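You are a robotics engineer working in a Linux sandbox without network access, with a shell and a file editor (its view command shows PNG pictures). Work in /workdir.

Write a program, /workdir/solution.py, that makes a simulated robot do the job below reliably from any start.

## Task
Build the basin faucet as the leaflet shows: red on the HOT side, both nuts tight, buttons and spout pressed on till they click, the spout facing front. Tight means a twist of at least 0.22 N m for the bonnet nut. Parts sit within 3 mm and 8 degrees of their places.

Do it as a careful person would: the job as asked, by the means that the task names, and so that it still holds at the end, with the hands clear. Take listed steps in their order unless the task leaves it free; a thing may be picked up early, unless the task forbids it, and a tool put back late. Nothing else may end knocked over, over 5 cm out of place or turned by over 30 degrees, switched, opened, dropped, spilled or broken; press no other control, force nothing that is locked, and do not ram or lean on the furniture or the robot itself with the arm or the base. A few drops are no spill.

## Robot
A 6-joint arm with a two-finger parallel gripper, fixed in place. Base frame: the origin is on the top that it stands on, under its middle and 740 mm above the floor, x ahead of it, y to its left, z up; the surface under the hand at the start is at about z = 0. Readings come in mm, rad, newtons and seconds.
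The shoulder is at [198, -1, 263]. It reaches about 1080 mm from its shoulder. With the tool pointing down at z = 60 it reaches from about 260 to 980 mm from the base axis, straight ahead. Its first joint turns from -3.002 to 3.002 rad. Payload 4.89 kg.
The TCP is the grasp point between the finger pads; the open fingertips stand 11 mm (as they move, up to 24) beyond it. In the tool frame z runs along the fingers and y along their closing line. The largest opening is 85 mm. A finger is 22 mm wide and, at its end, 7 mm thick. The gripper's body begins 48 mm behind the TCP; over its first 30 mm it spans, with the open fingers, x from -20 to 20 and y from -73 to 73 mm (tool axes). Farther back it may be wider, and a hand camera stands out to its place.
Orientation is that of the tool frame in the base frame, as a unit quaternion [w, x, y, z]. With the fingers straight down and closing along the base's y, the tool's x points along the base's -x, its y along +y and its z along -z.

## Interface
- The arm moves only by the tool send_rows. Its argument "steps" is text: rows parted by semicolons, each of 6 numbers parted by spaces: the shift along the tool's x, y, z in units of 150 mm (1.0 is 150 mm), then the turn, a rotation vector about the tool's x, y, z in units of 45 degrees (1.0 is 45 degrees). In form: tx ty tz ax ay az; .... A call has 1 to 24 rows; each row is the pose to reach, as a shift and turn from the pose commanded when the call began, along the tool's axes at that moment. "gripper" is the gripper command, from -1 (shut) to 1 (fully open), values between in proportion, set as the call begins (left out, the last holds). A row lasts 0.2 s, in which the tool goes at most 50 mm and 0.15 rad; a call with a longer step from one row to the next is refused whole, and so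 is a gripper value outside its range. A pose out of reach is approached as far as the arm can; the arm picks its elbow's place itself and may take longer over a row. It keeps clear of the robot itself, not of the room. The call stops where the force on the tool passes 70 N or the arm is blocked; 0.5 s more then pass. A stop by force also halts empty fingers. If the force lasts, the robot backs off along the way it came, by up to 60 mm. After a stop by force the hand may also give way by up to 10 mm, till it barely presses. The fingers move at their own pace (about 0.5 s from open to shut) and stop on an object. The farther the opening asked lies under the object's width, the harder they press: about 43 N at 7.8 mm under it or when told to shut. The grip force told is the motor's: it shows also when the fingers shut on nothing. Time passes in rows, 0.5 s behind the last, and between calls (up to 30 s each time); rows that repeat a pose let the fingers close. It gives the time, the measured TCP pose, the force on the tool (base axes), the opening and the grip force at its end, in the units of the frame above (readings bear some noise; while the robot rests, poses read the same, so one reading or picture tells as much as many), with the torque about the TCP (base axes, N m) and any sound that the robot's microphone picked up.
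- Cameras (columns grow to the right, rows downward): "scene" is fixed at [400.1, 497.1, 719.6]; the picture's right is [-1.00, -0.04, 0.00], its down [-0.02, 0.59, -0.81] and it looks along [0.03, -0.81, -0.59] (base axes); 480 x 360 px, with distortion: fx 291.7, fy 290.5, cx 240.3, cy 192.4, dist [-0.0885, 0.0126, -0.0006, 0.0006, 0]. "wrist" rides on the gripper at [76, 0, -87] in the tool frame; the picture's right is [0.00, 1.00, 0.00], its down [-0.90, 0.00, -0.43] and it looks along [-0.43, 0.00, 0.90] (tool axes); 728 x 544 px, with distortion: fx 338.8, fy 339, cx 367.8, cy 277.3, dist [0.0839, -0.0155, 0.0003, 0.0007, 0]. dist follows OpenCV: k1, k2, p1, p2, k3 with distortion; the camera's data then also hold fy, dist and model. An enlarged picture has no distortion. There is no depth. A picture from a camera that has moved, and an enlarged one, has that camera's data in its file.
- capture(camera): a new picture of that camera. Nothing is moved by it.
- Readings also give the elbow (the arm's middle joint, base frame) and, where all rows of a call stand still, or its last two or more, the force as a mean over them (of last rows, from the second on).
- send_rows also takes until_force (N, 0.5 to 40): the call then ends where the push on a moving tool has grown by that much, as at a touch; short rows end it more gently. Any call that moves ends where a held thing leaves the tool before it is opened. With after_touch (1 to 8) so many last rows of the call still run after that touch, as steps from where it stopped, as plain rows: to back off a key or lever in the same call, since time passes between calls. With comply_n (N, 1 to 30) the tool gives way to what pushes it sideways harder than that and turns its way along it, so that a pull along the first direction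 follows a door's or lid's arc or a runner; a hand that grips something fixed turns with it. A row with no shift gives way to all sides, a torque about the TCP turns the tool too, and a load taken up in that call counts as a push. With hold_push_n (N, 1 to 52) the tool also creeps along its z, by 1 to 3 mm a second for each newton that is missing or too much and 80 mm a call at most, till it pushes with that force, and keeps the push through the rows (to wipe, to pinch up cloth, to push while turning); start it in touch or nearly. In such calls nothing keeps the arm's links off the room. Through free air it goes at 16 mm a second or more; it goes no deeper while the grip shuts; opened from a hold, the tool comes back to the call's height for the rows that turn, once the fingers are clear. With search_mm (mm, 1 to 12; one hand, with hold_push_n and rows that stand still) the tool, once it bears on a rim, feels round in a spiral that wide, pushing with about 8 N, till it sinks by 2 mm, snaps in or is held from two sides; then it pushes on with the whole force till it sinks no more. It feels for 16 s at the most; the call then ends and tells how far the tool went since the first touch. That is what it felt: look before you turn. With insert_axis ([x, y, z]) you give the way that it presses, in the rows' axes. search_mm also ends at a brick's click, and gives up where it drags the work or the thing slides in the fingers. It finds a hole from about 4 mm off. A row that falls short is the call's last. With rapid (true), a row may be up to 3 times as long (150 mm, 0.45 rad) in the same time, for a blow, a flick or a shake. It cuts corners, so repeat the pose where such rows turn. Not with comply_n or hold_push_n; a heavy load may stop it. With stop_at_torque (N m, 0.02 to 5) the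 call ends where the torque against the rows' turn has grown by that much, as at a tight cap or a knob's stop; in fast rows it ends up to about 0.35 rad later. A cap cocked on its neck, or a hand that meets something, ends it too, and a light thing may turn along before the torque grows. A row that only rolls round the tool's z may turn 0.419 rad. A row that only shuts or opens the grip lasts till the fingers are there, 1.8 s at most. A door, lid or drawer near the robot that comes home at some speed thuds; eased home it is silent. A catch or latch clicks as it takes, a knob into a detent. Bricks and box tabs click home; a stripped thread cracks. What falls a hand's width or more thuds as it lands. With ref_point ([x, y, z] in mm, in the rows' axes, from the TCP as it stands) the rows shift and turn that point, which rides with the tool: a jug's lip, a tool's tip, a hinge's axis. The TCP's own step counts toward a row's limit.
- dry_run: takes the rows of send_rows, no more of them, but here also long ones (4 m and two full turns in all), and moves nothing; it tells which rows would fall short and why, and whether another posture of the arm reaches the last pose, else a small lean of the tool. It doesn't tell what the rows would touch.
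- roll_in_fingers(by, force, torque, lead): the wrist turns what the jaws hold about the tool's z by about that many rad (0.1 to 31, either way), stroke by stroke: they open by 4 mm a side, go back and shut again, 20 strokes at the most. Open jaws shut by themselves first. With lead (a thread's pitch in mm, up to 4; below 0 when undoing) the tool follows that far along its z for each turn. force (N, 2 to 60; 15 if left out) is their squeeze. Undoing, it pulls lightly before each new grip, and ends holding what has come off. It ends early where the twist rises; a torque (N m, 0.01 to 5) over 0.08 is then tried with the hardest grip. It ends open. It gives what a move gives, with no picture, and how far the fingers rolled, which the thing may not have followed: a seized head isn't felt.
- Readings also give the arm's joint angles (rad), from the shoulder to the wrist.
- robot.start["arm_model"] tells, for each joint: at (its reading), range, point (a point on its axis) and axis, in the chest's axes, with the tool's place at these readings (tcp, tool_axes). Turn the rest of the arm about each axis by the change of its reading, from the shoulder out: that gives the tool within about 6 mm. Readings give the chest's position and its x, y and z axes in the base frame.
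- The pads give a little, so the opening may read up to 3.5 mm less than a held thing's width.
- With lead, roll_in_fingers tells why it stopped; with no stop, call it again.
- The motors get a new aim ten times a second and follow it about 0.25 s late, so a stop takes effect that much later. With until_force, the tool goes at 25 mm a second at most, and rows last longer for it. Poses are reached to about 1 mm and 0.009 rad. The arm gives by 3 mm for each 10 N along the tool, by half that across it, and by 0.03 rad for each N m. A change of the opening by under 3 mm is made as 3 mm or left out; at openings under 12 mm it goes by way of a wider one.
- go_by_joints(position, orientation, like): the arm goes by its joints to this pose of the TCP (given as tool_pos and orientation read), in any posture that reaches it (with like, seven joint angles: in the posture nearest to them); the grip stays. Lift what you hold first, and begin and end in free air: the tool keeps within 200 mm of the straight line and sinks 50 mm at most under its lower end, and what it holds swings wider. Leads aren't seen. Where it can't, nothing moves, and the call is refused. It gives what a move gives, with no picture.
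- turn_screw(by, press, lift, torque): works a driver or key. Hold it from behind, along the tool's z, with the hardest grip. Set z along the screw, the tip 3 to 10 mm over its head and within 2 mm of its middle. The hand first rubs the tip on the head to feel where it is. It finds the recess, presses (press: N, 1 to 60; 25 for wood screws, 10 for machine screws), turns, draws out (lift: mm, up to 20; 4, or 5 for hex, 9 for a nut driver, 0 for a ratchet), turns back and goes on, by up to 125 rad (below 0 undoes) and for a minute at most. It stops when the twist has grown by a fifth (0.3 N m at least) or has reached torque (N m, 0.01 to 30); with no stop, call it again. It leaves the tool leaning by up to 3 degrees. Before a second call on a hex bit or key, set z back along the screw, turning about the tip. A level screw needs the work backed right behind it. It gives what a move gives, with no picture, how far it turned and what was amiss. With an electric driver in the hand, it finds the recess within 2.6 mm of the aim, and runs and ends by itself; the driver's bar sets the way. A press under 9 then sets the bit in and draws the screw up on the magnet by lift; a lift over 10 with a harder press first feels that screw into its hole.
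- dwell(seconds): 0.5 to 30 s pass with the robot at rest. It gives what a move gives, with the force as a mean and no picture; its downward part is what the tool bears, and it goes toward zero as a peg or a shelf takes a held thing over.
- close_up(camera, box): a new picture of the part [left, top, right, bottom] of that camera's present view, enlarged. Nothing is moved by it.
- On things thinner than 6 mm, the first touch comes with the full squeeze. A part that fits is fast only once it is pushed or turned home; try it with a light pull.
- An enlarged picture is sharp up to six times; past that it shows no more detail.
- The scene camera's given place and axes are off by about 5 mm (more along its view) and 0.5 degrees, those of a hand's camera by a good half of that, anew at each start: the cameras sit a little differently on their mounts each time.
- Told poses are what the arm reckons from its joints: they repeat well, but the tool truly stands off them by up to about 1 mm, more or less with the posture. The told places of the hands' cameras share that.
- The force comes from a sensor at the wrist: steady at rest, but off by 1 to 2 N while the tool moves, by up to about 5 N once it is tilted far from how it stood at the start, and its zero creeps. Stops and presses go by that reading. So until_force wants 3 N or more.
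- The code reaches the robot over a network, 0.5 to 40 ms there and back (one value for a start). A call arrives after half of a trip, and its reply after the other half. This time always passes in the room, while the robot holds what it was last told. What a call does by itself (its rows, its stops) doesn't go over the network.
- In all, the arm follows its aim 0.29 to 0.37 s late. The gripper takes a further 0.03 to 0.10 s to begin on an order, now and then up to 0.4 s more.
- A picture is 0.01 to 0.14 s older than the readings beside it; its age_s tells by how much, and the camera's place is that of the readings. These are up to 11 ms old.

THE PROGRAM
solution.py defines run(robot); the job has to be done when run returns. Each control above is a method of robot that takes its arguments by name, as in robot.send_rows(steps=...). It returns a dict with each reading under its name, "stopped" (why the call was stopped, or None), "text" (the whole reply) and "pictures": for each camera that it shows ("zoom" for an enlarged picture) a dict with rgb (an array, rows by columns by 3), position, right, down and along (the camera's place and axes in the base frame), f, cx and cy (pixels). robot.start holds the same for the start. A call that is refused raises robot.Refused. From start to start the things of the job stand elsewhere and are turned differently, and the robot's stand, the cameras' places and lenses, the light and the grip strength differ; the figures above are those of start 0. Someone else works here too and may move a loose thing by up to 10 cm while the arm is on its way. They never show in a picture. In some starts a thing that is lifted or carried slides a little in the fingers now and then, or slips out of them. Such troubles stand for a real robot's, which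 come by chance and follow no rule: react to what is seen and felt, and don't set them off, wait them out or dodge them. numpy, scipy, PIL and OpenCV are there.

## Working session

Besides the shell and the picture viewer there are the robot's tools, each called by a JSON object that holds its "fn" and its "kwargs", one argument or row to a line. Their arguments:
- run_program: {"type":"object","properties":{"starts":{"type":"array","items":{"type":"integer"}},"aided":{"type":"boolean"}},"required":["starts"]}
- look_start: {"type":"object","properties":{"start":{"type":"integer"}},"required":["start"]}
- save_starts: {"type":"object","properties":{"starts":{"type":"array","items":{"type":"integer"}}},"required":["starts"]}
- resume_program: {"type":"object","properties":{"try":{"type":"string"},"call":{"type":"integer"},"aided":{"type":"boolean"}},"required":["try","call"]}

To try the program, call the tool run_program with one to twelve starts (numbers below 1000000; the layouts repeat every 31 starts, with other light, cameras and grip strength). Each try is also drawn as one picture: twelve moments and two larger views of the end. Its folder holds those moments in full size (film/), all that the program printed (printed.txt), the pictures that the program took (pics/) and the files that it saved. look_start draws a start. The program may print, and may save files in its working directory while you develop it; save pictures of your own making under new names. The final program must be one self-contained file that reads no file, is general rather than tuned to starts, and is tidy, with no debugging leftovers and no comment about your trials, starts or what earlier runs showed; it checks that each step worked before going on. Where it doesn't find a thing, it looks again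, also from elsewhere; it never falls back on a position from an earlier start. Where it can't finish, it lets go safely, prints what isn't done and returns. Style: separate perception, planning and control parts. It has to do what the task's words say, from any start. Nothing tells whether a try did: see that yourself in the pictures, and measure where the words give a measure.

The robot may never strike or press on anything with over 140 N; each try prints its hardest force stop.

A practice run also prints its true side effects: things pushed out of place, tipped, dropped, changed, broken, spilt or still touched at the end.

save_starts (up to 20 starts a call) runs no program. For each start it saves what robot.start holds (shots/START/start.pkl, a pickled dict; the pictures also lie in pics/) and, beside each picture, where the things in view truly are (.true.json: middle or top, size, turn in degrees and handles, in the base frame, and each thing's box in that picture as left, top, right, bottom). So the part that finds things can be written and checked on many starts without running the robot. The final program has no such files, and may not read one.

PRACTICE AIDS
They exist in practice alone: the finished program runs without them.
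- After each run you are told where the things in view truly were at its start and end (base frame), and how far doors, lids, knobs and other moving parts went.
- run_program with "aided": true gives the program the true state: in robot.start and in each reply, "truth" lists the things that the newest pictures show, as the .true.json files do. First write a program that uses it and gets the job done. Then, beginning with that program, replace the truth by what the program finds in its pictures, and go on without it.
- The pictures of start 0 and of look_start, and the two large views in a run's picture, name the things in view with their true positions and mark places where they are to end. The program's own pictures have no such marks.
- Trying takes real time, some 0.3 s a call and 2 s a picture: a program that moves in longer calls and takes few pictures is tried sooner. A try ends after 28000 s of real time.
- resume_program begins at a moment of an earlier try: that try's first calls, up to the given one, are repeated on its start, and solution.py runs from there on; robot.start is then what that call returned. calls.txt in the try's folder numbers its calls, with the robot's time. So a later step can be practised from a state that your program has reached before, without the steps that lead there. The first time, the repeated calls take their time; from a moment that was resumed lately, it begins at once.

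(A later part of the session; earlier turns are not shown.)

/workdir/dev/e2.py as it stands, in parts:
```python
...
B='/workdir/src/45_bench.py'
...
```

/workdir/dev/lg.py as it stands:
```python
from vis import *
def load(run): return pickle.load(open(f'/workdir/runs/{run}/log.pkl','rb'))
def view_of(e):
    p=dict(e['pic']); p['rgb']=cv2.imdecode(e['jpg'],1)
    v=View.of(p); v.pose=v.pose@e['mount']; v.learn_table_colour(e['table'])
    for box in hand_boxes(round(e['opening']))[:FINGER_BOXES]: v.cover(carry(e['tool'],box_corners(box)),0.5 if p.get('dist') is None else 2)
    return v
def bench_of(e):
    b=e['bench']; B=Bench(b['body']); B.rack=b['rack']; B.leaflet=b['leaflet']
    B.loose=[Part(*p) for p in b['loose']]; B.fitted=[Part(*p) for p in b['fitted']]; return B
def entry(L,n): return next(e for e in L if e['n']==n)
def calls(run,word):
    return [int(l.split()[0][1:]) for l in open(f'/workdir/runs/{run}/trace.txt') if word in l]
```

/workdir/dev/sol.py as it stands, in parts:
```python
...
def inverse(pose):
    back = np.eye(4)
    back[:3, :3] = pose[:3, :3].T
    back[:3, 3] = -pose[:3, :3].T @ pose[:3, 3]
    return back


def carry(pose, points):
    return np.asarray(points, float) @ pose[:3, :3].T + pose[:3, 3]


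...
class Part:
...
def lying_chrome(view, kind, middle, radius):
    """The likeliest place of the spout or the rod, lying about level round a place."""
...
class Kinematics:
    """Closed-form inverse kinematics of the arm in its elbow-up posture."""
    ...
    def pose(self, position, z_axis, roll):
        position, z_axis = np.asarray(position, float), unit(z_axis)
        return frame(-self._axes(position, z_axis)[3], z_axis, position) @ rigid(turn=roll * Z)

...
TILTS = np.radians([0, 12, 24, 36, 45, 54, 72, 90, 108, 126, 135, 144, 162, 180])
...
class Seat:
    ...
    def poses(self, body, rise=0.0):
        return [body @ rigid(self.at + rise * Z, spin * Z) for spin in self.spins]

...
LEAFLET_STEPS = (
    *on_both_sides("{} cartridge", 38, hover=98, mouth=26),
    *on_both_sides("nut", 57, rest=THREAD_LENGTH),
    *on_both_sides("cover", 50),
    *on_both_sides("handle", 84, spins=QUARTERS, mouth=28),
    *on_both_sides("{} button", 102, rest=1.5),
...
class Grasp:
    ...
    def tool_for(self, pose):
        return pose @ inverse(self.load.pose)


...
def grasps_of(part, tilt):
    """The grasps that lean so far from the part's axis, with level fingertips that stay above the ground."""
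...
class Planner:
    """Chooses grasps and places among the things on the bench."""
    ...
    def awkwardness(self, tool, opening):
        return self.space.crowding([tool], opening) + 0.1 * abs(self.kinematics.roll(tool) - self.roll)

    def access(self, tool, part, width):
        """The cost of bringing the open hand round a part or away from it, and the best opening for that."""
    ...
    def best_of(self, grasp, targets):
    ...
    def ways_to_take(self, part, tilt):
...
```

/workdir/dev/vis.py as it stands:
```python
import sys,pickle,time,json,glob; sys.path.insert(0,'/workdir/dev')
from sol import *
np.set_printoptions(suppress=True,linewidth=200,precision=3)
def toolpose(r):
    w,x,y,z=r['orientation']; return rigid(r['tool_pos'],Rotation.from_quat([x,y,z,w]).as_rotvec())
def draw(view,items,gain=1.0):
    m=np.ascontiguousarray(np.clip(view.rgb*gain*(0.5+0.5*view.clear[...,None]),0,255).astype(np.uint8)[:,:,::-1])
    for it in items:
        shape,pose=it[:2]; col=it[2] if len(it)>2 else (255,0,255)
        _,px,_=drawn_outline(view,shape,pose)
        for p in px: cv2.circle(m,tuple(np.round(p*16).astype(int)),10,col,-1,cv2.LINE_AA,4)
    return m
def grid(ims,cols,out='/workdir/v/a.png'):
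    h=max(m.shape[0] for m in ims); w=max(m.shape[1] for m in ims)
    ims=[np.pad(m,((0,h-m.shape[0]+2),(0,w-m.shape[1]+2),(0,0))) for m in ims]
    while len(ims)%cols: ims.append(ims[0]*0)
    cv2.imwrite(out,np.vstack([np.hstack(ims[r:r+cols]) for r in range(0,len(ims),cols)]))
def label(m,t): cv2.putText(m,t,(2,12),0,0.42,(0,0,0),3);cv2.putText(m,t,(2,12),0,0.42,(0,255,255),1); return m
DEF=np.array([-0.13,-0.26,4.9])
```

```bash
cd /workdir; cat src/80_skills.py src/90_run.py
```

```text
# =====================================================================================================================
# Control: looking, taking and fitting
# =====================================================================================================================

HIGH = 360.0  # above everything on the bench
CALIBRATION_POSES = ((0, HIGH, 0.0), (0, 230, 0.0), (0, 230, 2.1), (0, 230, -2.1), (90, 300, -1.0))  # x, z, roll
SURVEY_SPOTS = ((250, -170), (-250, -170), (-250, 130), (250, 130))
SEARCH_SPOTS = ((0, 120), (-300, 280), (-430, 30), (-300, -100), (0, -80), (300, -100), (430, 30), (300, 280))
SEAL_GRIP = 22.8
TIGHT_TWIST, LEAST_TWIST = 0.3, 0.25  # N m
ATTEMPTS = 7
MOST_PRESS = 50.0
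MOST_RISE, MOST_SKEW = 3.2, 0.07
CLICKS, SNAP_FITS = ("snap", "click"), ("red button", "blue button", "spout")


class Worker:
    """The robot at its bench, with what it knows and what it holds."""

    def __init__(self, robot):
        self.arm = Arm(robot)
        self.camera = Camera(robot, self.arm)
        self.kinematics = self.arm.kinematics
        self.bench, self.grasp = None, None
        self.failed_grasps, self.been_to_seat = 0, False

    def planner(self, without=None):
        return Planner(self.bench, self.kinematics, self.arm.aim, without)

    def move(self, poses, opening=None):
        if not self.arm.follow(poses, opening):
            raise Setback(f"the arm stopped on its way ({self.arm.stopped})")

    def route_to(self, tool, opening=None):
        return self.planner().space.route(self.arm.aim, tool, max(round(self.arm.opening), opening or 0),
                                          self.grasp and self.grasp.load)

    def travel(self, tool, opening=None):
        self.move(self.route_to(tool, opening), opening)

    def look_from(self, tool, opening=None):
        """Goes to a viewpoint, or as near to it as the arm gets."""
        self.arm.follow(self.route_to(tool, opening), opening)

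    def go_straight(self, tool, step=30.0):
        self.move(paced([self.arm.aim, tool], step, 0.12))

    def rise_clear(self):
        self.arm.line(self.kinematics.within_reach(shifted(self.arm.aim, (HIGH - self.arm.aim[2, 3]) * Z)))

    # ----- Looking -----------------------------------------------------------------------------------------------

    def find_bench(self):
        """Finds the faucet's body and calibrates the hand camera on it."""
        arm, kinematics = self.arm, self.kinematics
        guesses = [pose[:3, 3] for pose in body_guesses([self.camera.scene])]
        start = heading(arm.pose[:3, 3] - kinematics.shoulder)
        ring = [kinematics.shoulder + 550 * level(start + swing) for swing in np.arange(0.4, 2.5, 0.5)]
        self.rise_clear()
        for place in guesses + ring:
            over = pointing_down((*place[:2], HIGH), heading(place - kinematics.shoulder))
            arm.follow(kinematics.sweep(arm.aim, kinematics.within_reach(over)), MOST_OPENING)
            body = find_body(self.camera.wide(), place)
            if body is not None and self.calibrate(body):
                return
        raise Setback("the faucet's body wasn't found")

    def calibrate(self, body):
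        tools, views = [], []
        for x, z, roll in CALIBRATION_POSES:
            tool = self.kinematics.within_reach(self.kinematics.pose(carry(body, (x, 0, z)), -Z, roll))
            self.arm.follow(self.kinematics.sweep(self.arm.aim, tool))
            tools.append(self.arm.pose)
            views.append(self.camera.zoom(carry(body, 60 * Z), 90))
        self.rise_clear()
        error, mount, body = adjust_camera(views, body)
        if error > 0.35:
            return False
        self.camera.mount, self.bench = mount, Bench(body)
        self.arm.adopt_offset(reading_offset(tools, views))
        return True

    def look_down(self, spot, facing, height=HIGH):
        """A wide view from above a spot, which like the heading is given in the body's frame."""
        tool = self.bench.body @ pointing_down((*spot, height), facing)
        self.look_from(self.kinematics.within_reach(tool), MOST_OPENING)
        return self.camera.wide()

    def survey(self):
        """Maps the bench."""
        bench, views = self.bench, []
        side = np.sign(carry(inverse(bench.body), self.arm.pose[:3, 3])[0]) or 1
        for facing in (np.pi / 2, np.pi / 4, 3 * np.pi / 4):
            views += [self.look_down((side * x, y), facing) for x, y in SURVEY_SPOTS]
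            bench.leaflet = find_leaflet(views, bench.body)
            bench.update_rack(views, bench.body[:3, 3], 560)
            if bench.leaflet is not None and bench.rack is not None:
                break
        for view in views:
            bench.update(view, view.eye, 520)

    def search(self, kind, near):
        """Looks for a part round a place, then all over the table, then on the faucet's body and on the rack."""
        bench = self.bench
        for tool in self.planner().viewpoints(Part("nut", rigid(near * [1, 1, 0])), 260)[:3]:
            self.look_from(tool, MOST_OPENING)
            bench.update(self.camera.wide(), near, 330)
            if bench.candidates(kind):
                return
        for facing, (x, y) in product((np.pi / 2, -np.pi / 2), SEARCH_SPOTS):
            view = self.look_down((x, y - 40 * np.sin(facing)), facing, 320)
            if kind in RACKED:
                bench.update_rack([view], view.eye, 350)
            bench.update(view, view.eye, 450)
            if bench.candidates(kind):
                return
        for stand in (pose for pose in (bench.body, bench.rack) if pose is not None):
            for tool in self.planner().viewpoints(Part("nut", stand), 230)[:4]:
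                self.look_from(tool, MOST_OPENING)
                bench.update_tops(self.camera.zoom(carry(stand, 30 * Z), 125), kind)
            if bench.candidates(kind):
                return
        raise Setback(f"no {kind} was found")

    def close_view(self, part):
        return self.camera.zoom(part.middle, part.shape.radius + 12)

    def sight(self, expected):
        """Goes over a loose part and measures it; None if it isn't there."""
        bench, kind = self.bench, expected.kind
        first, *others = self.planner(expected).viewpoints(expected, 75 if expected in bench.racked() else 125)[:3]
        self.look_from(first, 60)
        wide = self.camera.wide()
        if expected in bench.racked():
            bench.update_rack([wide], expected.middle, 300)
        bench.update(wide, expected.middle, 220)
        part = min(bench.candidates(kind), key=lambda other: gap(other.pose, expected.pose), default=None)
        if part is None or gap(part.pose, expected.pose) > 50:
            return None
        views = [self.close_view(part)]
        seen = way_up(views[0], pinpoint(views[0], part))
        if kind in (*RACKED, "seal") or part.lean > 0.1 or seen.score < 0.7 or self.failed_grasps:
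            for tool in others:
                self.look_from(tool)
                views.append(self.close_view(part))
            seen = fit_freely(views, seen if kind == "handle" else part)
        if seen.score < 0.25:
            bench.forget(part)
            return None
        part.pose = seen.pose
        return part

    def find(self, kind):
        near = self.arm.pose[:3, 3]
        for _ in range(6):
            if not self.bench.candidates(kind):
                self.search(kind, near)
            expected = self.bench.candidates(kind)[0]
            part, near = self.sight(expected), expected.middle
            if part is not None:
                return part
        raise Setback(f"no {kind} was seen clearly")

    def views_of_seat(self, seat, most_rise):
        """Close views of a seat and of so much above it from one side after another, first from where the hand is."""
        pose, planner = seat.poses(self.bench.body, most_rise / 2)[0], self.planner()
        expected, here = Part(seat.kind, pose), self.arm.pose
        tools = planner.viewpoints(expected, 60)[:4]
        if gap(here, pose) < 30 and planner.space.hidden(expected, carry(here, CAMERA_AT)) < 0.4:
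            tools = [None] + [tool for tool in tools if angle_between(tool[:3, 0], here[:3, 0]) > 0.5]
        for tool in tools:
            if tool is not None:
                self.look_from(tool, 60)
            yield self.camera.zoom(expected.middle, expected.shape.radius + most_rise / 2 + 8)

    def inspect(self, seat, most_rise=8):
        """The part that stands on a seat or up to so far above it, if there is one. Unless it is clearly down, it is
        looked at from more sides, and the slender rod is felt for."""
        stances, views = seat.stances(self.bench.body), []
        for view in self.views_of_seat(seat, most_rise):
            views.append(view)
            part = (rod_in_guide(views, stances[0], most_rise) if seat.kind == "rod"
                    else part_on_axis(views, seat.kind, stances, most_rise))
            if part.score > 0.45 and self.is_down(part, seat) and (len(views) > 2 or seat.kind != "rod"):
                return part
        if seat.kind == "rod":
            return self.feel_for(part, seat)
        return part if part.score > 0.3 else None

    def feel_for(self, part, seat):
        """The part at the height at which the shut fingertips meet its top, if they do."""
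        part = Part(part.kind, shifted(part.pose, -self.rise(part, seat) * Z))
        tool = self.reach_down(carry(part.pose, part.shape.top * Z), 0, 35)
        self.arm.line(shifted(tool, -5 * Z), 2.5, until_force=5)
        rise = self.arm.pose[2, 3] - tool[2, 3]
        self.go_straight(shifted(tool, 45 * Z), 10)
        return Part(part.kind, shifted(part.pose, rise * Z)) if rise > -MOST_RISE else None

    def rise(self, part, seat):
        return carry(inverse(self.bench.body), part.pose[:3, 3])[2] - seat.at[2]

    def is_down(self, part, seat):
        """Whether a part is as far down as it goes before it is screwed or pressed on."""
        return part is not None and self.rise(part, seat) < MOST_RISE + (0 if seat.kind == "seal" else seat.rest)

    def is_home(self, part, seat):
        return part is not None and self.rise(part, seat) < MOST_RISE

    # ----- Taking and carrying -----------------------------------------------------------------------------------

    def take(self, part, seat):
        """Grips a part and lifts it. Each failure brings another grasp to the fore."""
        arm, grasps = self.arm, self.planner(part).grasps(part, seat)
        first = self.failed_grasps % max(1, len(grasps))
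        self.failed_grasps += 1
        for grasp in grasps[first:] + grasps[:first]:
            tool = grasp.tool_for(part.pose)
            way = self.route_to(standoff(tool, part), grasp.opening)
            if arm.can_follow([*way, tool]):
                break
        else:
            part.score /= 2
            raise Setback(f"there is no room to take the {part.kind}")
        self.move(way, grasp.opening)
        seen = pinpoint(self.close_view(part), part)
        if seen.score < 0.25 or gap(seen.pose, part.pose) > 4:
            raise Setback(f"the {part.kind} is no longer where it was")
        tool = grasp.tool_for(seen.pose)
        outer = standoff(tool, seen)
        self.go_straight(outer)
        if not arm.line(tool, 5, until_force=6) and separation(arm.pose, tool) > 2.5:
            self.go_straight(outer)
            raise Setback(f"the fingers met something on their way to the {part.kind}")
        width = arm.pinch(SEAL_GRIP) if part.kind == "seal" else arm.grip(0)
        if abs(width + 0.5 - grasp.width) > 3.5:
            arm.grip(grasp.opening)
            self.go_straight(outer)
            raise Setback(f"the fingers closed to {width:.0f} mm and missed the {part.kind}")
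        self.bench.forget(part)
        self.grasp = replace(grasp, load=Part(part.kind, inverse(arm.pose) @ seen.pose), closed_to=width)
        self.failed_grasps = 0
        self.check_load(3.5)
        self.go_straight(shifted(arm.aim, 32 * (seen.pose[:3, 2] if seen.lean < 0.2 else Z)), 12)

    def held(self):
        return Part(self.grasp.load.kind, self.arm.pose @ self.grasp.load.pose)

    def check_load(self, leeway=1.8):
        """Looks how the held part sits in the hand and tells whether that is as before. A part that has slid will be
        set down and taken anew, but for one that can't stand on the table."""
        grasp, expected, tool, opening = self.grasp, self.held(), self.arm.pose, self.arm.opening
        if opening < 1.5:
            self.grasp = None
            raise Setback(f"the {expected.kind} slipped out of the fingers")
        view, tall = self.close_view(expected), expected.kind in RACKED
        seen, slid = fit_in_hand(view, expected, tool), fit_slipped(view, expected, tool)
        steady = (abs(opening - grasp.closed_to) < 0.9 and seen.score > 0.33
                  and np.linalg.norm(seen.middle - expected.middle) < leeway + tall
                  and (slid.score < seen.score + 0.25 or np.linalg.norm(slid.middle - expected.middle) < 4))
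        if not steady:
            grasp.can_fit, grasp.closed_to = tall and slid.score > 0.4, opening
            seen = slid if slid.score > 0.4 else Part(seen.kind, shifted(expected.pose, -SAG / 2 * Z))
        grasp.load = Part(seen.kind, inverse(tool) @ seen.pose)
        return steady

    def bring(self, seat):
        """Carries the held part to over its seat, or over a free spot if it has to be taken anew."""
        near = self.held().middle
        for _ in range(4):
            placing = self.planner().placing(self.grasp, seat, near)
            if placing is None:
                break
            hover = shifted(placing.pose, (seat.hover - placing.pose[2, 3] if placing.on_seat else 30) * Z)
            self.been_to_seat |= placing.on_seat
            self.travel(self.grasp.tool_for(hover))
            if not placing.on_seat or self.check_load():
                self.go_straight(self.grasp.tool_for(hover))
                return placing
            self.go_straight(shifted(self.arm.aim, SAG * Z))
        raise Setback(f"no way was found to set the {seat.kind} down")

    def set_down(self, placing):
        """Lowers the held part onto the table and lets go of it."""
        self.lower(placing.pose, 4, SAG)
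        self.bench.loose.append(Part(self.release(placing.opening).kind, placing.pose, LEAST_SCORE))

    # ----- Fitting -----------------------------------------------------------------------------------------------

    def height_over(self, pose):
        return self.held().pose[2, 3] - pose[2, 3]

    def lower(self, pose, push, beyond=3.5):
        """Lowers the held part to a pose and a little beyond, or till it bears with this force."""
        self.arm.shift(-(self.height_over(pose) + beyond) * Z, 4, until_force=push)

    def insert(self, seat, pose):
        """Lowers the held part onto its seat, feeling for the way in where it catches."""
        arm, slack = self.arm, max(2.5, 0.7 * seat.mouth - 1)
        if seat.kind == "seal":
            return self.lower(pose, 12, 0)
        self.lower(pose, 5)
        for reach in (0, 2, 3, 4):
            if abs(arm.opening - self.grasp.closed_to) > 1.5:
                raise Setback(f"the {seat.kind} slid in the fingers")
            height = self.height_over(pose)
            if height < 2.5 or reach and height < slack or arm.heard(*CLICKS):
                return
            if reach and seat.kind in RACKED and height > seat.mouth + 4:
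                self.allow_for_sag(height - seat.mouth)
                raise Setback(f"the {seat.kind} hangs {height - seat.mouth:.0f} mm lower than it was taken")
            if reach:
                arm.push([arm.aim] * 3, 12, search_mm=reach)
            self.lower(pose, 12 if reach else 7)
        if self.height_over(pose) > slack:
            self.grasp.can_fit = seat.kind in RACKED
            raise Setback(f"the {seat.kind} stuck {self.height_over(pose):.0f} mm above its seat")

    def allow_for_sag(self, sag):
        """Takes in that the held part has been felt to hang so much lower than it was thought to."""
        held = self.held()
        self.grasp.load = Part(held.kind, inverse(self.arm.pose) @ shifted(held.pose, -sag * Z))

    def lean_rod(self, pose):
        """Sets the rod against one side of its guide, where it stays upright instead of tipping across."""
        off_axis = (carry(self.held().pose, KNOB.middle) - pose[:3, 3]) * [1, 1, 0]
        self.go_straight(shifted(self.arm.aim, 3 * Z))
        self.go_straight(shifted(self.arm.aim, 4 * self.arm.aim[:3, 1] - off_axis))
        self.arm.shift(-6 * Z, 3, until_force=5)

    def press(self, travel):
        """Pushes down, harder each time, till something clicks."""
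        deepest = self.arm.aim[2, 3] - travel
        for push in (12, 20, 30, 40):
            if not self.arm.heard(*CLICKS):
                self.arm.shift((deepest - 0.4 * push - self.arm.aim[2, 3]) * Z, 2.5, until_force=push)
        if not self.arm.heard(*CLICKS):
            self.arm.push([self.arm.aim] * 15, MOST_PRESS)

    def release(self, opening):
        part, self.grasp = self.held(), None
        self.arm.grip(opening)
        self.go_straight(standoff(self.arm.aim, part))
        return part

    def reach_down(self, point, opening, height, without=None):
        """Brings the fingertips to so high over a point and returns the pose that has them at it."""
        tool = self.planner(without).fingertips_at(point, opening)
        self.travel(shifted(tool, height * Z), opening)
        return tool

    def press_button(self, button):
        """Presses a button home with the tips of the shut fingers."""
        tool = self.reach_down(carry(button.pose, (button.shape.top + 5) * Z), 0, 15, button)
        self.go_straight(tool)
        self.press(10)
        self.go_straight(shifted(tool, 25 * Z))

    def rub_seal_on(self):
        """Circles the shut fingertips on the spigot's end, which works a seal that has caught there over it."""
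        arm = self.arm
        tool = self.reach_down(carry(self.bench.body, (*SPIGOT_AT, SPIGOT_TOP + 2)), 0, 25)
        arm.line(tool, 2.5, until_force=5)
        middle = arm.aim
        arm.push([shifted(middle, 3 * level(step * np.pi / 4)) for step in range(22)] + [middle] * 2, 10)
        self.go_straight(shifted(tool, 35 * Z), 10)

    def push_seal_down(self, seat):
        """Runs the fingertips down both sides of the spigot."""
        tool = self.reach_down(carry(self.bench.body, seat.at + SHAPES["seal"].top * Z), 19, 35)
        self.arm.line(tool, 3, until_force=8)
        self.go_straight(shifted(tool, 45 * Z), 10)

    def tighten(self, nut):
        """Runs a nut down its thread stroke by stroke and pulls it tight."""
        arm, (band,) = self.arm, BANDS["nut"]
        middle, opening = carry(nut.pose, band.spot), band.width + 11
        start, stroke = self.planner(nut).stroke(middle, fingertip(band.width) - band.depth, opening)
        turned, twist, whole_way = 0.0, 0.0, 2 * np.pi * THREAD_LENGTH / THREAD_PITCH
        self.travel(shifted(start, 45 * Z), opening)
        arm.line(start, 5, until_force=6)
        while twist < LEAST_TWIST and turned < 2 * whole_way:
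            arm.swing(middle, -swung(start, arm.aim))
            self.go_straight(shifted(start, -THREAD_LENGTH * min(1, turned / whole_way) * Z))
            idle = arm.twist_about(middle)
            if abs(arm.grip(band.width - 3) + 0.5 - band.width) > 2:
                arm.grip(opening)
                break
            ran_freely = arm.swing(middle, stroke - 0.15, stop_at_torque=0.15)
            if not ran_freely or turned > whole_way:
                twist = self.pull_tight(middle, stroke + 0.05 - swung(start, arm.aim), idle)
            turned += max(0.3, swung(start, arm.aim))
            arm.grip(opening)
        self.go_straight(shifted(arm.aim, 60 * Z))
        if twist < LEAST_TWIST:
            raise Setback("the nut didn't come tight")

    def pull_tight(self, middle, most_angle, idle):
        """Turns the nut in small steps with a firm grip and returns its twist, beyond the sensor's idle reading."""
        arm, start, twists = self.arm, self.arm.aim, [0.0]
        arm.grip(0)
        while twists[-1] < TIGHT_TWIST and swung(start, arm.aim) < most_angle:
            arm.swing(middle, 0.01 if twists[-1] > 0.12 else 0.02)
            twists.append(arm.twist_about(middle) - idle)
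            if len(twists) > 9 and max(twists[-4:]) < max(twists[:-4]) + 0.02:
                break
        return twists[-1]

    def skew(self, handle):
        return wrap(heading(handle.pose[:3, 0]) - heading(self.bench.body[:3, 0]), np.pi / 2)

    def square_up(self, handle):
        """Turns a fitted handle till its arms are square to the body."""
        arm, grasps = self.arm, self.planner(self.bench.fitted_at(handle)).ways_to_take(handle, 0.0)
        if not grasps:
            raise Setback("there is no room to turn the handle")
        tool = grasps[0].tool_for(handle.pose)
        self.travel(shifted(tool, 50 * Z), grasps[0].opening)
        arm.line(tool, 5, until_force=6)
        arm.grip(grasps[0].width - 3)
        arm.swing(handle.middle, self.skew(handle), stop_at_torque=0.3)
        arm.grip(grasps[0].opening)
        self.go_straight(shifted(arm.aim, 50 * Z))

    def put_on(self, seat, part):
        """Takes a part to its seat, by way of the table if it has to be gripped anew."""
        for _ in range(6):
            if self.grasp is None:
                self.take(part or self.find(seat.kind), seat)
            placing, part = self.bring(seat), None
            if placing.on_seat:
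                break
            self.set_down(placing)
        else:
            raise Setback(f"the {seat.kind} couldn't be taken in a way to fit it")
        self.insert(seat, placing.pose)
        if seat.kind == "spout":
            self.press(22)
        elif seat.kind == "rod":
            self.lean_rod(placing.pose)
        self.release(placing.opening)

    def make_fast(self, seat):
        """Sees to it that the part on a seat is home, tight or clicked in."""
        part = self.inspect(seat)
        if seat.kind == "seal":
            for remedy in (self.rub_seal_on, partial(self.push_seal_down, seat)) * 2:
                if not self.is_home(part, seat):
                    remedy()
                    part = self.inspect(seat)
        if not self.is_down(part, seat):
            raise Setback(f"the {seat.kind} isn't down on its seat")
        if seat.kind == "nut":
            self.tighten(part)
            part = self.inspect(seat)
        elif "button" in seat.kind and not self.arm.heard(*CLICKS):
            self.press_button(part)
            part = self.inspect(seat)
        elif seat.kind == "handle" and abs(self.skew(part)) > MOST_SKEW:
            self.square_up(part)
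            part = self.inspect(seat)
        if not self.is_home(part, seat) or seat.kind == "handle" and abs(self.skew(part)) > MOST_SKEW:
            raise Setback(f"the {seat.kind} isn't home")
        if seat.kind in SNAP_FITS and not self.arm.heard(*CLICKS):
            raise Setback(f"the {seat.kind} didn't click")

    def build_in(self, seat):
        """Does one step of the leaflet. After a setback it goes on from what it then finds."""
        self.arm.sounds.clear()
        self.failed_grasps, self.been_to_seat = 0, False
        for attempt in range(ATTEMPTS):
            try:
                if attempt:
                    self.recover()
                there = self.inspect(seat, 30) if self.been_to_seat and self.grasp is None else None
                if not self.is_down(there, seat) and (there is None or seat.kind != "seal"):
                    self.put_on(seat, there)
                self.make_fast(seat)
                self.bench.fitted.append(Part(seat.kind, seat.poses(self.bench.body)[0]))
                return
            except (Setback, self.arm.robot.Refused) as setback:
                print(f"{seat.name}: {setback}")
        raise Setback(f"the {seat.name} failed {ATTEMPTS} times")

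    def recover(self):
        """Gets the hand clear after a setback, and finds out whether it still holds its part."""
        arm = self.arm
        if arm.opening < 1.5 or "left the tool" in (arm.stopped or ""):
            self.grasp = None
        arm.line(self.kinematics.within_reach(shifted(arm.aim, 40 * Z)), 10)
        if self.grasp is not None:
            self.check_load()

    def check_handles(self):
        """Squares up any handle that the later work has turned."""
        for seat in LEAFLET_STEPS:
            part = self.inspect(seat) if seat.kind == "handle" else None
            if part is not None and abs(self.skew(part)) > MOST_SKEW:
                self.square_up(part)

    def let_go(self):
        """Sets down what the hand still holds and takes the hand clear of the work."""
        self.recover()
        placing = self.grasp and self.planner().on_table(self.grasp, self.held().middle)
        if placing:
            self.travel(self.grasp.tool_for(shifted(placing.pose, 30 * Z)))
            self.set_down(placing)
        self.rise_clear()


# =====================================================================================================================
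# The job
# =====================================================================================================================


def run(robot):
    worker, to_do = Worker(robot), list(LEAFLET_STEPS)
    try:
        worker.find_bench()
        worker.survey()
        while to_do:
            worker.build_in(to_do[0])
            to_do.pop(0)
        worker.check_handles()
    except (Setback, robot.Refused) as trouble:
        print(f"Giving up: {trouble}.")
    try:
        worker.let_go()
    except (Setback, robot.Refused) as trouble:
        print(f"The hand couldn't be taken clear: {trouble}.")
    print("Not done: " + ", ".join(seat.name for seat in to_do) + "." if to_do else "The faucet is built.")
```

```bash
cd /workdir; cat dev/t21.py; cat dev/x_fault.py; cat dev/dbg.py; cat dev/tr.sh; cat dev/p1.py
```

```text
from lg import *
L=load('030_start7'); e=entry(L,135); B=bench_of(e); b=lying_chrome(view_of(e),'spout',view_of(e).eye,450)
B.loose=[x for x in B.loose if x.kind!='spout']+[b]
start=pickle.load(open(f"/workdir/shots/7/start.pkl",'rb')); K=Kinematics(start); pl=Planner(B,K,e['tool'],b); seat=LEAFLET_STEPS[11]
own=Space(b.hull,K)
for tilt in np.radians([36,45,54]):
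    for g in grasps_of(b,tilt):
        t=g.tool_for(b.pose); t2=g.tool_for(seat.poses(B.body)[0])
        print(round(np.degrees(tilt)),g.load.pose[:3,3].round(),'cam up' if t[2,0]>0 else 'cam dn',K.reaches(t),pl.space.room(t,26).round(1)[[0,6,8,10,11,12,13,14]],round(own.room(t,26).min(),2),'| seat',K.reaches(t2),round(pl.space.room(t2,26).min(),1))

# ---- fault injection: FAULTS = {step index: [faults]}
import random as _rnd
_PLAN={'cur':[]}
_mv=Worker.travel
def _travel(self,tool,opening=None):
    arm=self.arm
    if self.grasp and _PLAN['cur'] and self.grasp.can_fit:
        f=_PLAN['cur'].pop(0)
        if f=='drop' or isinstance(f,tuple):
            way=self.route_to(tool,opening); k=max(2,int(len(way)*(f[0] if isinstance(f,tuple) else _R.uniform(0.15,0.85))))
            arm.rows(way[:min(k,24)],None)
            arm.rows(paced([arm.aim,way[min(min(k,24)+2,len(way)-1)]],30,0.13),self.grasp.closed_to+14)
            _p('INJECT drop',_b(self.held().pose[:3,3]))
            arm.rows([arm.aim]*4); arm.grip(0); arm.stopped='the held thing left the tool'
            raise Setback('the arm stopped on its way (injected)')
        if f:
            _p('INJECT slide',f)
            self.grasp.load=Part(self.grasp.load.kind,inverse(arm.pose)@shifted(self.held().pose,f*Z))
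    _mv(self,tool,opening)
Worker.travel=_travel
def _run(robot):
    global _R
    _R=_rnd.Random(int(abs(robot.start['tool_pos'][0])*10)+SEED)
    w=Worker(robot); w.find_bench(); w.survey()
    for i,seat in enumerate(LEAFLET_STEPS):
        if i not in FAULTS: continue
        _PLAN['cur']=list(FAULTS[i])
        try: w.build_in(seat)
        except Setback as e:
            print('FAILED',e)
            try: w.let_go()
            except Setback as e: print('letgo',e)
    w.let_go()


# ---------------- development trace ----------------
import pickle as _pk, time as _time, traceback as _tb
np.set_printoptions(suppress=True, linewidth=220, precision=2)
_LOG=[]; _F=open('trace.txt','w'); _S={'t':0,'n':0,'w':None,'truth':[]}
def _p(*a): print(f"[{_S['n']} {_S['t']:.0f}s]",*a,file=_F,flush=True)
def _b(p):
    w=_S['w']
    return (carry(inverse(w.bench.body),p) if w and w.bench else np.array(p)).round(1)
def _d(x):
    if isinstance(x,Part): return f"{x.kind}@{_b(x.pose[:3,3])} lean{np.degrees(x.lean):.1f} q{x.score:.2f}"
    if isinstance(x,Grasp): return f"Grasp(c{x.cost:.1f} o{x.opening:.0f} w{x.width} fit{int(x.can_fit)} tilt{np.degrees(np.pi-x.load.lean):.0f} {x.load.pose[:3,3]})"
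    if isinstance(x,Placing): return f"Placing(c{x.cost:.1f} o{x.opening:.0f} seat{int(x.on_seat)} {_b(x.pose[:3,3])})"
    if isinstance(x,Seat): return x.name
    if isinstance(x,(list,tuple)): return '['+', '.join(map(_d,x[:3]))+']'
    if isinstance(x,(float,np.floating)): return f"{x:.2f}"
    if isinstance(x,np.ndarray): return str(x.round(2)) if x.size<7 else ''
    return '' if isinstance(x,(View,Worker,Planner,Bench,Shape)) else str(x)
def _wrap(owner,name,args=True,keep=False):
    f=owner[name] if isinstance(owner,dict) else getattr(owner,name)
    def g(*a,**k):
        t=_time.process_time(); r=f(*a,**k); t=_time.process_time()-t
        _p(name,' '.join(s for s in map(_d,a) if s) if args else '','->',_d(r),f'({t:.1f}s)' if t>1.5 else '')
        return r
    if isinstance(owner,dict): owner[name]=g
    else: setattr(owner,name,g)
for _n in ('pinpoint','fit_freely','fit_in_hand','fit_slipped','part_on_axis','part_on_rack','reading_offset'): _wrap(globals(),_n,False)
_wrap(Planner,'grasps'); _wrap(Planner,'stroke'); _wrap(Worker,'bring'); _wrap(Worker,'check_load'); _wrap(Worker,'rub_seal_on'); _wrap(Worker,'square_up'); _wrap(Worker,'skew'); _wrap(Worker,'set_down'); _wrap(Worker,'pull_tight'); _wrap(Worker,'search'); _wrap(Worker,'build_in'); _wrap(Worker,'inspect'); _wrap(Arm,'pinch'); _wrap(Worker,'push_seal_down')
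_up=Bench.update
def _update(self,view,middle,radius):
    _up(self,view,middle,radius); _p('bench',', '.join(f"{p.kind[:7]}{_b(p.middle)[:2].round().astype(int)}{p.score:.2f}"+(f" L{np.degrees(p.lean):.0f}" if p.lean>0.1 else '') for p in self.loose if np.linalg.norm((p.middle-middle)[:2])<radius))
Bench.update=_update
_ut=Bench.update_tops
def _updt(self,view,kind):
    _ut(self,view,kind); _p('tops',_d(self.candidates(kind)))
Bench.update_tops=_updt
_ac=adjust_camera
def adjust_camera(v,b):
    r=_ac(v,b); _p('calib',round(r[0],3),r[1][:3,3],turn_of(r[1])*1000,r[2][:3,3],turn_of(r[2])*1000); return r
_si=Setback.__init__
def _sinit(self,*a): _si(self,*a); _p('SETBACK',*a)
Setback.__init__=_sinit
_wi=Worker.__init__
def _winit(self,r): _S['w']=self; _wi(self,r)
Worker.__init__=_winit
class _Robot:
    def __init__(s,r): s.r=r; s.start=r.start; s.Refused=r.Refused
    def __getattr__(s,name):
        f=getattr(s.r,name)
        def g(**k):
            r=f(**k); _S['n']+=1; _S['t']=r.get('time',_S['t']); w=_S['w']
            if r.get('truth'): _S['truth']=r['truth']
            if name in('capture','close_up'):
                pic=r['pictures']['wrist' if name=='capture' else 'zoom']
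                _LOG.append(dict(n=_S['n'],pic={k:v for k,v in pic.items() if k!='rgb'},jpg=cv2.imencode('.png',pic['rgb'])[1],tool=w.arm.pose,opening=w.arm.opening,mount=w.camera.mount,table=w.camera.table_colour,truth=r.get('truth'),load=w.grasp and (w.grasp.load.kind,w.grasp.load.pose),
                    bench=w.bench and dict(body=w.bench.body,rack=w.bench.rack,leaflet=w.bench.leaflet,loose=[(p.kind,p.pose,p.score) for p in w.bench.loose],fitted=[(p.kind,p.pose) for p in w.bench.fitted])))
                if w.bench and r.get('truth'):
                    near=[t for t in r['truth'] if np.hypot(*(np.array(t['centre'])-w.arm.pose[:3,3])[:2])<25]
                    if near: _p('   truth',[(t['name'][-6:],tuple(_b(t['centre'])[:2].tolist()),t['foot_top_z'][0],t['tilt'],t['yaw']) for t in near[-3:]])
                    odd=[t for t in r['truth'] if name=='capture' and t['tilt']>5 and t['name']!='leaflet']
                    if odd: _p('   odd',[(t['name'][-6:],tuple(_b(t['centre'])[:2].tolist()),t['foot_top_z'],t['tilt'],t['yaw']) for t in odd])
            elif name=='dry_run':
                if r.get('would fall short'): _p('  dry',r['would fall short'][-140:])
            else:
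                o={a:b for a,b in k.items() if a not in('steps','insert_axis')}
                extra=[l for l in r['text'].split('\n') if l.split(':')[0] not in ('time','tool_pos','orientation','wrist_force','moment','width','gripper_force','joint angles','elbow','chest position','chest axes','mean force',"joints allow a turn about the tool's z of")]
                extra=' | '.join(extra).replace("the force on the tool changed by as much as was asked; the commanded pose now lies on the row's line, as far along as the tool got",'touch')
                n=k.get('steps','').count(';')+1
                if extra or set(o)-{'gripper'} or n<=2:
                    _p('  ',name[:4],n,{a:round(b,2) for a,b in o.items()} or '',_b(np.array(r['tool_pos'])+w.arm.offset),'j6',r['joint angles'][6],'F',r['wrist_force'],'Mz',r['moment'][2],'w',r['width'],'g',r['gripper_force'],extra[:260])
            return r
        return g
_run=run
def run(robot):
    try: _run(_Robot(robot))
    except Exception: _p(_tb.format_exc()); print(_tb.format_exc()[-500:])
    finally: _pk.dump(_LOG,open('log.pkl','wb')); _F.close()
#!/bin/bash
# tr.sh run from to [pattern]
awk -v a=$2 -v b=$3 '{n=substr($1,2)+0; if(n>=a&&n<=b)print}' /workdir/runs/$1/trace.txt | grep -E "${4:-.}" | sed -e "s/the commanded pose is now the measured one//; s/the torque grew by the amount asked/TORQUE/; s/'until_force'/uf/; s/'gripper'/g/; s/   */ /g" | cut -c1-${W:-210}
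import re
def sub(path,old,new,count=1):
    s=open(path).read()
    assert s.count(old)>=1,(path,old[:60])
    assert count!=1 or s.count(old)==1,('ambiguous',path,old[:60])
    open(path,'w').write(s.replace(old,new))
def between(path,start,end,new):
    s=open(path).read(); i=s.index(start); j=s.index(end,i) if end else len(s)
    open(path,'w').write(s[:i]+new+s[j:])
```

```bash
cd /workdir; cat src/45_bench.py src/50_kinematics.py; cat dev/lg.py; cat dev/plan_all.py
```

```text
# =====================================================================================================================
# Perception: what stands where
# =====================================================================================================================

WOOD_BLOCK = ((-105, -50, 0), (105, 50, 28))
BODY_BLOCKS = (WOOD_BLOCK, ((-80, -27, 28), (80, 27, PLATE_TOP)), ((-126, -14, 0), (126, 14, 8)),
               ((-5, 13, PLATE_TOP), (5, 23, GUIDE_TOP)))
RACK_BLOCK = ((-105, -27.5, 0), (105, 27.5, RACK_TOP))
ROBOT_PLATE = ((-150, -217, 0), (153, 147, 94))
POST_AT, POST_RADIUS = np.array([-96.0, -174.0]), 48.0  # the post that stands on the robot's plate
TABLE = np.array([(-640, -330, 0), (640, 455, 0)])  # in the body's frame; a wall rises from its back edge
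SHELF_FRONT, SHELF_HEIGHT = 270.0, 725.0


def block_skin(block, spacing):
    """Points on the top and the sides of a block."""
    low, high = np.array(block, float)
    points = lattice(*(np.linspace(a, b, int((b - a) / spacing) + 2) for a, b in zip(low, high)))
    return points[(points[:, :2] == low[:2]).any(1) | (points == high).any(1)]


def leaflet_skin():
    face = on_leaflet(np.linspace(-LEAFLET_HALF, LEAFLET_HALF, 36), np.linspace(0, 1, 25))
    back = face * [1, 1 - LEAFLET_DEPTH / LEAFLET_LEAN, 1] + LEAFLET_DEPTH * Y
    return np.vstack([face, back])


class Bench:
    """The large things, the loose parts and the parts that are built in."""

    def __init__(self, body):
        self.body, self.leaflet, self.rack = body, None, None
        self.loose, self.fitted = [], []

    def blocks(self):
        placed = [(self.body, block) for block in BODY_BLOCKS] + [(self.rack, RACK_BLOCK)]
        return [(pose, block) for pose, block in placed if pose is not None]

    def obstacles(self, without=None):
        """Points on everything that the hand must keep clear of, but for the table."""
        along, back = np.arange(*TABLE[:, 0], 25), TABLE[1, 1]
        clouds = [carry(pose, block_skin(block, 6)) for pose, block in self.blocks()]
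        clouds += [carry(self.body, BODY.hull), block_skin(ROBOT_PLATE, 12),
                   np.array([(*POST_AT, z) + POST_RADIUS * level(angle)
                             for z in range(100, 500, 15) for angle in np.arange(0, 6.2, 0.3)]),
                   carry(self.body, lattice(along, [back], np.arange(0, SHELF_HEIGHT, 25))),
                   carry(self.body, lattice(along, np.arange(SHELF_FRONT, back, 25), [SHELF_HEIGHT]))]
        clouds += [part.hull for part in self.loose + self.fitted if part is not without]
        if self.leaflet is not None:
            clouds.append(carry(self.leaflet, leaflet_skin()))
        return np.vstack(clouds)

    def on_table(self, point):
        local = carry(inverse(self.body), point)[:2]
        return bool((local > TABLE[0, :2]).all() and (local < TABLE[1, :2]).all())

    def racked(self):
        return [part for part in self.loose if part.kind in RACKED and part.lean < 0.5]

    def missing_from_rack(self):
        return [kind for kind in RACKED if all(part.kind != kind for part in self.fitted + self.racked())]

    def without_known_parts(self, view):
        view = view.copy()
        for part in self.fitted + self.racked():
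            view.speckle(part.hull, 3)
        view.speckle(carry(self.body, BODY.hull[BODY.hull[:, 2] > PLATE_TOP + 1]), 3)
        if self.leaflet is not None:
            view.cover(carry(self.leaflet, leaflet_skin()), 4)
        return view

    def update(self, view, middle, radius):
        """Takes in what a view shows of the parts on the table round a place."""
        def inside(point):
            return (self.on_table(point) and np.linalg.norm((point - middle)[:2]) < radius
                    and angle_between(view.eye - point, Z) < 0.95)

        view = self.without_known_parts(view)
        found = [lying_chrome(view, kind, middle, radius) for kind in self.missing_from_rack()]
        found = [part for part in found if part and part.score > SURE_SCORE and self.on_table(part.middle)]
        for pose, block in self.blocks() + [(np.eye(4), ROBOT_PLATE)]:
            view.cover(carry(pose, block_skin(block, 30)), 1)
        for part in self.loose:
            part.score *= 0.9
        self.loose = distinct([part for part in self.loose if not has_gone(view, part)] + found + parts_in(view, SHAPES, inside))

    def update_tops(self, view, kind):
        """Takes in the parts of a kind that have come to lie on the faucet's body or on the rack."""
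        view = self.without_known_parts(view)
        for pose, (low, high) in self.blocks():
            def inside(point):
                local = carry(inverse(pose), point)[:2]
                return (local > low[:2]).all() and (local < high[:2]).all()

            self.loose = distinct(self.loose + parts_in(view, [kind], inside, high[2]))

    def update_rack(self, views, middle, radius):
        """Finds the rack, and the spout and the rod as far as they stand on it."""
        rack = find_rack(views, middle, radius, self.body)
        if rack is not None:
            former, expected = self.racked(), [part.kind for part in self.racked()] if self.rack is not None else RACKED
            found = [part_on_rack(views, kind, rack) for kind in RACKED if all(part.kind != kind for part in self.fitted)]
            self.rack, self.loose = rack, [part for part in self.loose if part not in former]
            self.loose += [part for part in found if part.kind in expected or part.score > 0.4]

    def candidates(self, kind):
        return sorted((part for part in self.loose if part.kind == kind), key=by_score, reverse=True)

    def fitted_at(self, part):
        """The built-in part that this one has been seen as, if any."""
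        return next((other for other in self.fitted if other.kind == part.kind and gap(other.pose, part.pose) < 10), None)

    def forget(self, part):
        self.loose = [other for other in self.loose if other is not part]


# =====================================================================================================================
# Planning: what the arm can reach
# =====================================================================================================================

LEAST_SPAN, LEAST_RADIUS, POST_DISTANCE = 160.0, 230.0, 114.0  # nearer than these, the arm meets the robot itself


class Kinematics:
    """Closed-form inverse kinematics of the arm in its elbow-up posture."""

    def __init__(self, start):
        model = start["arm_model"]
        points = np.array(model["point"]) + start["chest position"]
        side = np.array(model["axis"][1])
        outward = -np.array(model["axis"][5])
        in_plane = points - np.outer(points @ side, side)
        self.shoulder = points[0]
        self.upper_arm = np.linalg.norm(in_plane[3] - in_plane[1])
        self.forearm = np.linalg.norm(in_plane[4] - in_plane[3])
        self.aside = (points[6] - points[0]) @ side
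        self.wrist = (points[6] - points[5]) @ outward
        self.tool = np.linalg.norm(np.array(model["tcp"]) + start["chest position"] - points[5] - self.wrist * outward)
        self.most_roll = model["range"][6][1] - 0.08

    def _axes(self, position, z_axis):
        """The wrist's middle, the arm's heading, its sideways axis and the axis of its fifth joint."""
        middle = position - self.tool * z_axis
        out = middle - self.shoulder
        bearing = heading(out) - np.arcsin(min(1.0, self.aside / max(np.hypot(*out[:2]), 1.0)))
        side = level(bearing + np.pi / 2)
        return middle, level(bearing), side, unit(np.cross(z_axis, side))

    def roll(self, tool):
        """The last joint's angle at this pose."""
        fifth = self._axes(tool[:3, 3], tool[:3, 2])[3]
        return float(np.arctan2(fifth @ tool[:3, 1], -fifth @ tool[:3, 0]))

    def pose(self, position, z_axis, roll):
        position, z_axis = np.asarray(position, float), unit(z_axis)
        return frame(-self._axes(position, z_axis)[3], z_axis, position) @ rigid(turn=roll * Z)

    def links(self, tool):
        """The corners of the arm's centre line from the shoulder to the hand, and the span from shoulder to wrist."""
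        middle, ahead, side, fifth = self._axes(tool[:3, 3], tool[:3, 2])
        joint = middle - self.wrist * fifth
        out, up = (joint - self.shoulder) @ ahead, joint[2] - self.shoulder[2]
        span = np.hypot(out, up)
        cosine = (span ** 2 + self.upper_arm ** 2 - self.forearm ** 2) / (2 * span * self.upper_arm)
        lean = np.arctan2(out, up) - np.arccos(np.clip(cosine, -1, 1))
        elbow, aside = self.shoulder + self.upper_arm * (np.sin(lean) * ahead + np.cos(lean) * Z), self.aside * side
        return np.array([self.shoulder + aside, elbow + aside, elbow, joint - aside, joint, middle,
                         carry(tool, -170 * Z)]), span

    def spare(self, tool):
        """How much farther the arm could fold up, stretch out, and go towards the post."""
        corners, span = self.links(tool)
        line = np.linspace(corners[:-1], corners[1:], 7).reshape(-1, 3)
        from_post = np.linalg.norm(np.vstack([line, carry(tool, [0 * Z, CAMERA_AT])])[:, :2] - POST_AT, axis=1)
        return (min(span - LEAST_SPAN, np.hypot(*(corners[5] - self.shoulder)[:2]) - LEAST_RADIUS),
                self.upper_arm + self.forearm - 10 - span,
                min(from_post[:-2].min() - POST_DISTANCE, from_post[-2:].min() - POST_RADIUS - 30, corners[5, 0] - POST_AT[0]))

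    def reaches(self, tool):
        side = self._axes(tool[:3, 3], tool[:3, 2])[2]
        return min(self.spare(tool)) > 0 and abs(side @ tool[:3, 2]) < 0.93 and abs(self.roll(tool)) < self.most_roll

    def within_reach(self, tool):
        """A pose near this one that the arm reaches."""
        for _ in range(150):
            spares, out = self.spare(tool), unit((tool[:3, 3] - self.shoulder) * [1, 1, 0])
            if min(spares) > 0:
                break
            tool = shifted(tool, 5 * (out, -out, unit(out + 1.3 * X))[np.argmin(spares)])
        return self.pose(tool[:3, 3], tool[:3, 2], np.clip(self.roll(tool), 0.01 - self.most_roll, self.most_roll - 0.01))

    def sweep(self, start, end, step=40.0, turn=0.12):
        """Poses from start to end that go round the arm's own column and keep the last joint in its range."""
        first, last = ((pose[:3, 3] - self.shoulder) for pose in (start, end))
        swing = wrap(heading(last) - heading(first))
        rolls = self.roll(start), self.roll(end)
        between = []
        for share in np.linspace(0, 1, 31)[1:-1]:
            radius = (1 - share) * np.hypot(*first[:2]) + share * np.hypot(*last[:2])
            height = (1 - share) * first[2] + share * last[2]
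            between.append(self.within_reach(self.pose(
                self.shoulder + radius * level(heading(first) + share * swing) + height * Z,
                (1 - share) * start[:3, 2] + share * end[:3, 2], (1 - share) * rolls[0] + share * rolls[1])))
        return paced([start, *between, end], step, turn)


def paced(poses, step, turn):
    """Evenly spaced poses along a way, without its first one, each at most one step and one turn from the last."""
    strides = [max(np.linalg.norm(b[:3, 3] - a[:3, 3]) / step, np.linalg.norm(turn_of(inverse(a) @ b)) / turn, 1e-9)
               for a, b in zip(poses, poses[1:])]
    run = np.r_[0, np.cumsum(strides)]
    stops = np.interp(np.linspace(0, run[-1], int(np.ceil(run[-1])) + 1)[1:], run, np.arange(len(poses)))
    legs = np.minimum(stops.astype(int), len(poses) - 2)
    return [blend(poses[leg], poses[leg + 1], stop - leg) for leg, stop in zip(legs, stops)]


def pointing_down(position, facing):
    """The tool pose with the fingers straight down and the hand camera looking along this heading."""
    return frame(-level(facing), -Z, position)


from vis import *
def load(run): return pickle.load(open(f'/workdir/runs/{run}/log.pkl','rb'))
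def view_of(e):
    p=dict(e['pic']); p['rgb']=cv2.imdecode(e['jpg'],1)
    v=View.of(p); v.pose=v.pose@e['mount']; v.learn_table_colour(e['table'])
    for box in hand_boxes(round(e['opening']))[:FINGER_BOXES]: v.cover(carry(e['tool'],box_corners(box)),0.5 if p.get('dist') is None else 2)
    return v
def bench_of(e):
    b=e['bench']; B=Bench(b['body']); B.rack=b['rack']; B.leaflet=b['leaflet']
    B.loose=[Part(*p) for p in b['loose']]; B.fitted=[Part(*p) for p in b['fitted']]; return B
def entry(L,n): return next(e for e in L if e['n']==n)
def calls(run,word):
    return [int(l.split()[0][1:]) for l in open(f'/workdir/runs/{run}/trace.txt') if word in l]
from vis import *
Ls=pickle.load(open('layouts.pkl','rb'))
NAMES={'valve cartridge':'red cartridge','trim cover':'cover','cross handle':'handle','spout seal':'seal','bonnet nut':'nut','index button':'red button'}
for k in map(int,sys.argv[1:]):
    B,T=Ls[k]; st=pickle.load(open(f'/workdir/shots/{k}/start.pkl','rb')); kin=Kinematics(st); b=Bench(B); tool=toolpose(st); t0=time.time()
    for t in T:
        if t['name'] in NAMES: b.loose.append(Part(NAMES[t['name']],rigid((*t['centre'][:2],0),np.radians(t['yaw'])*Z)))
    out=[]
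    for seat in LEAFLET_STEPS[:11]:
        kind=seat.kind.replace('blue','red'); c=b.candidates(kind)
        if c:
            part=c[0]; seat2=replace(seat,kind=kind)
            gs=Planner(b,kin,tool,part).grasps(part,seat2); b.forget(part)
            if not gs: out.append(f'{seat.name[:12]} NONE {part.middle[:2]}')
            else:
                g=gs[0]; pl=Planner(b,kin,tool).placing(g,seat2,part.middle); tilt=np.degrees(np.pi-g.load.lean)
                if tilt>1 or g.cost>8 or not pl.on_seat: out.append(f"{seat.kind}:t{tilt:.0f},c{g.cost:.0f},o{g.opening-g.width:.0f}{'' if pl.on_seat else ',TABLE'}")
        if seat.kind=='nut':
            try:
                s,a=Planner(b,kin,tool).stroke(carry(B,np.add(seat.at,11.5*Z)),fingertip(36)-5,47); lean=np.degrees(angle_between(s[:3,2],-Z))
                if lean>1 or a<2.3: out.append(f'stroke {a:.1f} lean{lean:.0f}')
            except Setback as e: out.append(str(e))
        b.fitted.append(Part(seat.kind,seat.poses(B)[0]))
    print(k,f'{time.time()-t0:.0f}s',' | '.join(out),flush=True)
```

```bash
cd /workdir; cat > dev/t22.py <<'E'
from lg import *
L=load('030_start7'); e=entry(L,135); B=bench_of(e); b=lying_chrome(view_of(e),'spout',view_of(e).eye,450)
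B.loose=[x for x in B.loose if x.kind!='spout']+[b]
start=pickle.load(open(f"/workdir/shots/7/start.pkl",'rb')); K=Kinematics(start); pl=Planner(B,K,e['tool'],b); seat=LEAFLET_STEPS[11]
print(b.pose.round(2), carry(inverse(B.body),b.middle))
for tilt in TILTS:
    gs=list(grasps_of(b,tilt))
    ws=pl.ways_to_take(b,tilt)
    print(round(np.degrees(tilt)),len(gs),len(ws))
    for g in ws[:4]:
        t2=g.tool_for(seat.poses(B.body)[0])
        p=pl.best_of(g,seat.poses(B.body))
        print('   ',g.load.pose[:3,3].round(),round(g.cost,1),'seat down',t2[2,2].round(2),p and round(p.cost,1), round(pl.awkwardness(t2,16),1), pl.access(t2,Part('spout',seat.poses(B.body)[0]),16))
E
cd dev && dev=1 python t22.py
```

```text
[[ -0.26  -0.03  -0.97 509.72]
 [ -0.97   0.01   0.26  79.78]
 [  0.     1.    -0.03  13.09]
 [  0.     0.     0.     1.  ]] [ 124.052 -222.043   11.266]
0 0 0
12 0 0
24 0 0
36 8 0
45 12 0
54 12 0
72 18 10
    [-45.   0.  35.] 15.1 seat down -0.31 None 55.4 (inf, 21.0)
    [-57.   0.  39.] 15.2 seat down -0.31 None 54.2 (inf, 21.0)
    [-70.   0.  43.] 15.4 seat down -0.31 None 52.9 (inf, 21.0)
    [45. -0. 35.] 15.4 seat down -0.31 None 55.3 (inf, 21.0)
90 18 10
    [-54.  -0.  19.] 16.8 seat down 0.0 None inf (inf, 0)
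    [-66.  -0.  19.] 16.9 seat down 0.0 None inf (inf, 0)
    [-80.  -0.  19.] 17.0 seat down 0.0 None inf (inf, 0)
    [66. -0. 19.] 17.2 seat down 0.0 None 55.1 (inf, 0)
108 18 9
    [-57.  -0.   2.] 20.1 seat down 0.31 None 65.4 (inf, 0)
    [-69.  -0.  -2.] 20.2 seat down 0.31 None 62.9 (inf, 0)
    [-82.  -0.  -6.] 20.3 seat down 0.31 None 59.8 (inf, 0)
    [-51.   0.   2.] 20.3 seat down 0.31 None 67.9 (inf, 0)
126 12 6
    [-50.  -0. -13.] 22.9 seat down 0.59 None 93.6 (inf, 0)
    [-59.  -0. -20.] 23.0 seat down 0.59 None 82.5 (inf, 0)
    [-71.  -0. -28.] 23.2 seat down 0.59 None 75.0 (inf, 0)
    [-44.  -0. -12.] 24.1 seat down 0.59 None 99.9 (inf, 0)
135 12 6
    [-44.   0. -20.] 24.2 seat down 0.71 None 113.3 (inf, 0)
    [-53.   0. -28.] 24.3 seat down 0.71 None 99.2 (inf, 0)
    [-63.   0. -38.] 24.5 seat down 0.71 None 87.0 (inf, 0)
    [-38.  -0. -17.] 25.8 seat down 0.71 None 121.8 (inf, 0)
144 8 4
    [-38.   0. -25.] 25.4 seat down 0.81 None 131.4 (inf, 0)
    [-45.   0. -35.] 25.5 seat down 0.81 None 114.1 (inf, 0)
    [-53.   0. -46.] 25.7 seat down 0.81 None 100.1 (inf, 0)
    [-39.  -0. -30.] 27.7 seat down 0.81 None 123.8 (inf, 0)
162 0 0
180 0 0
```

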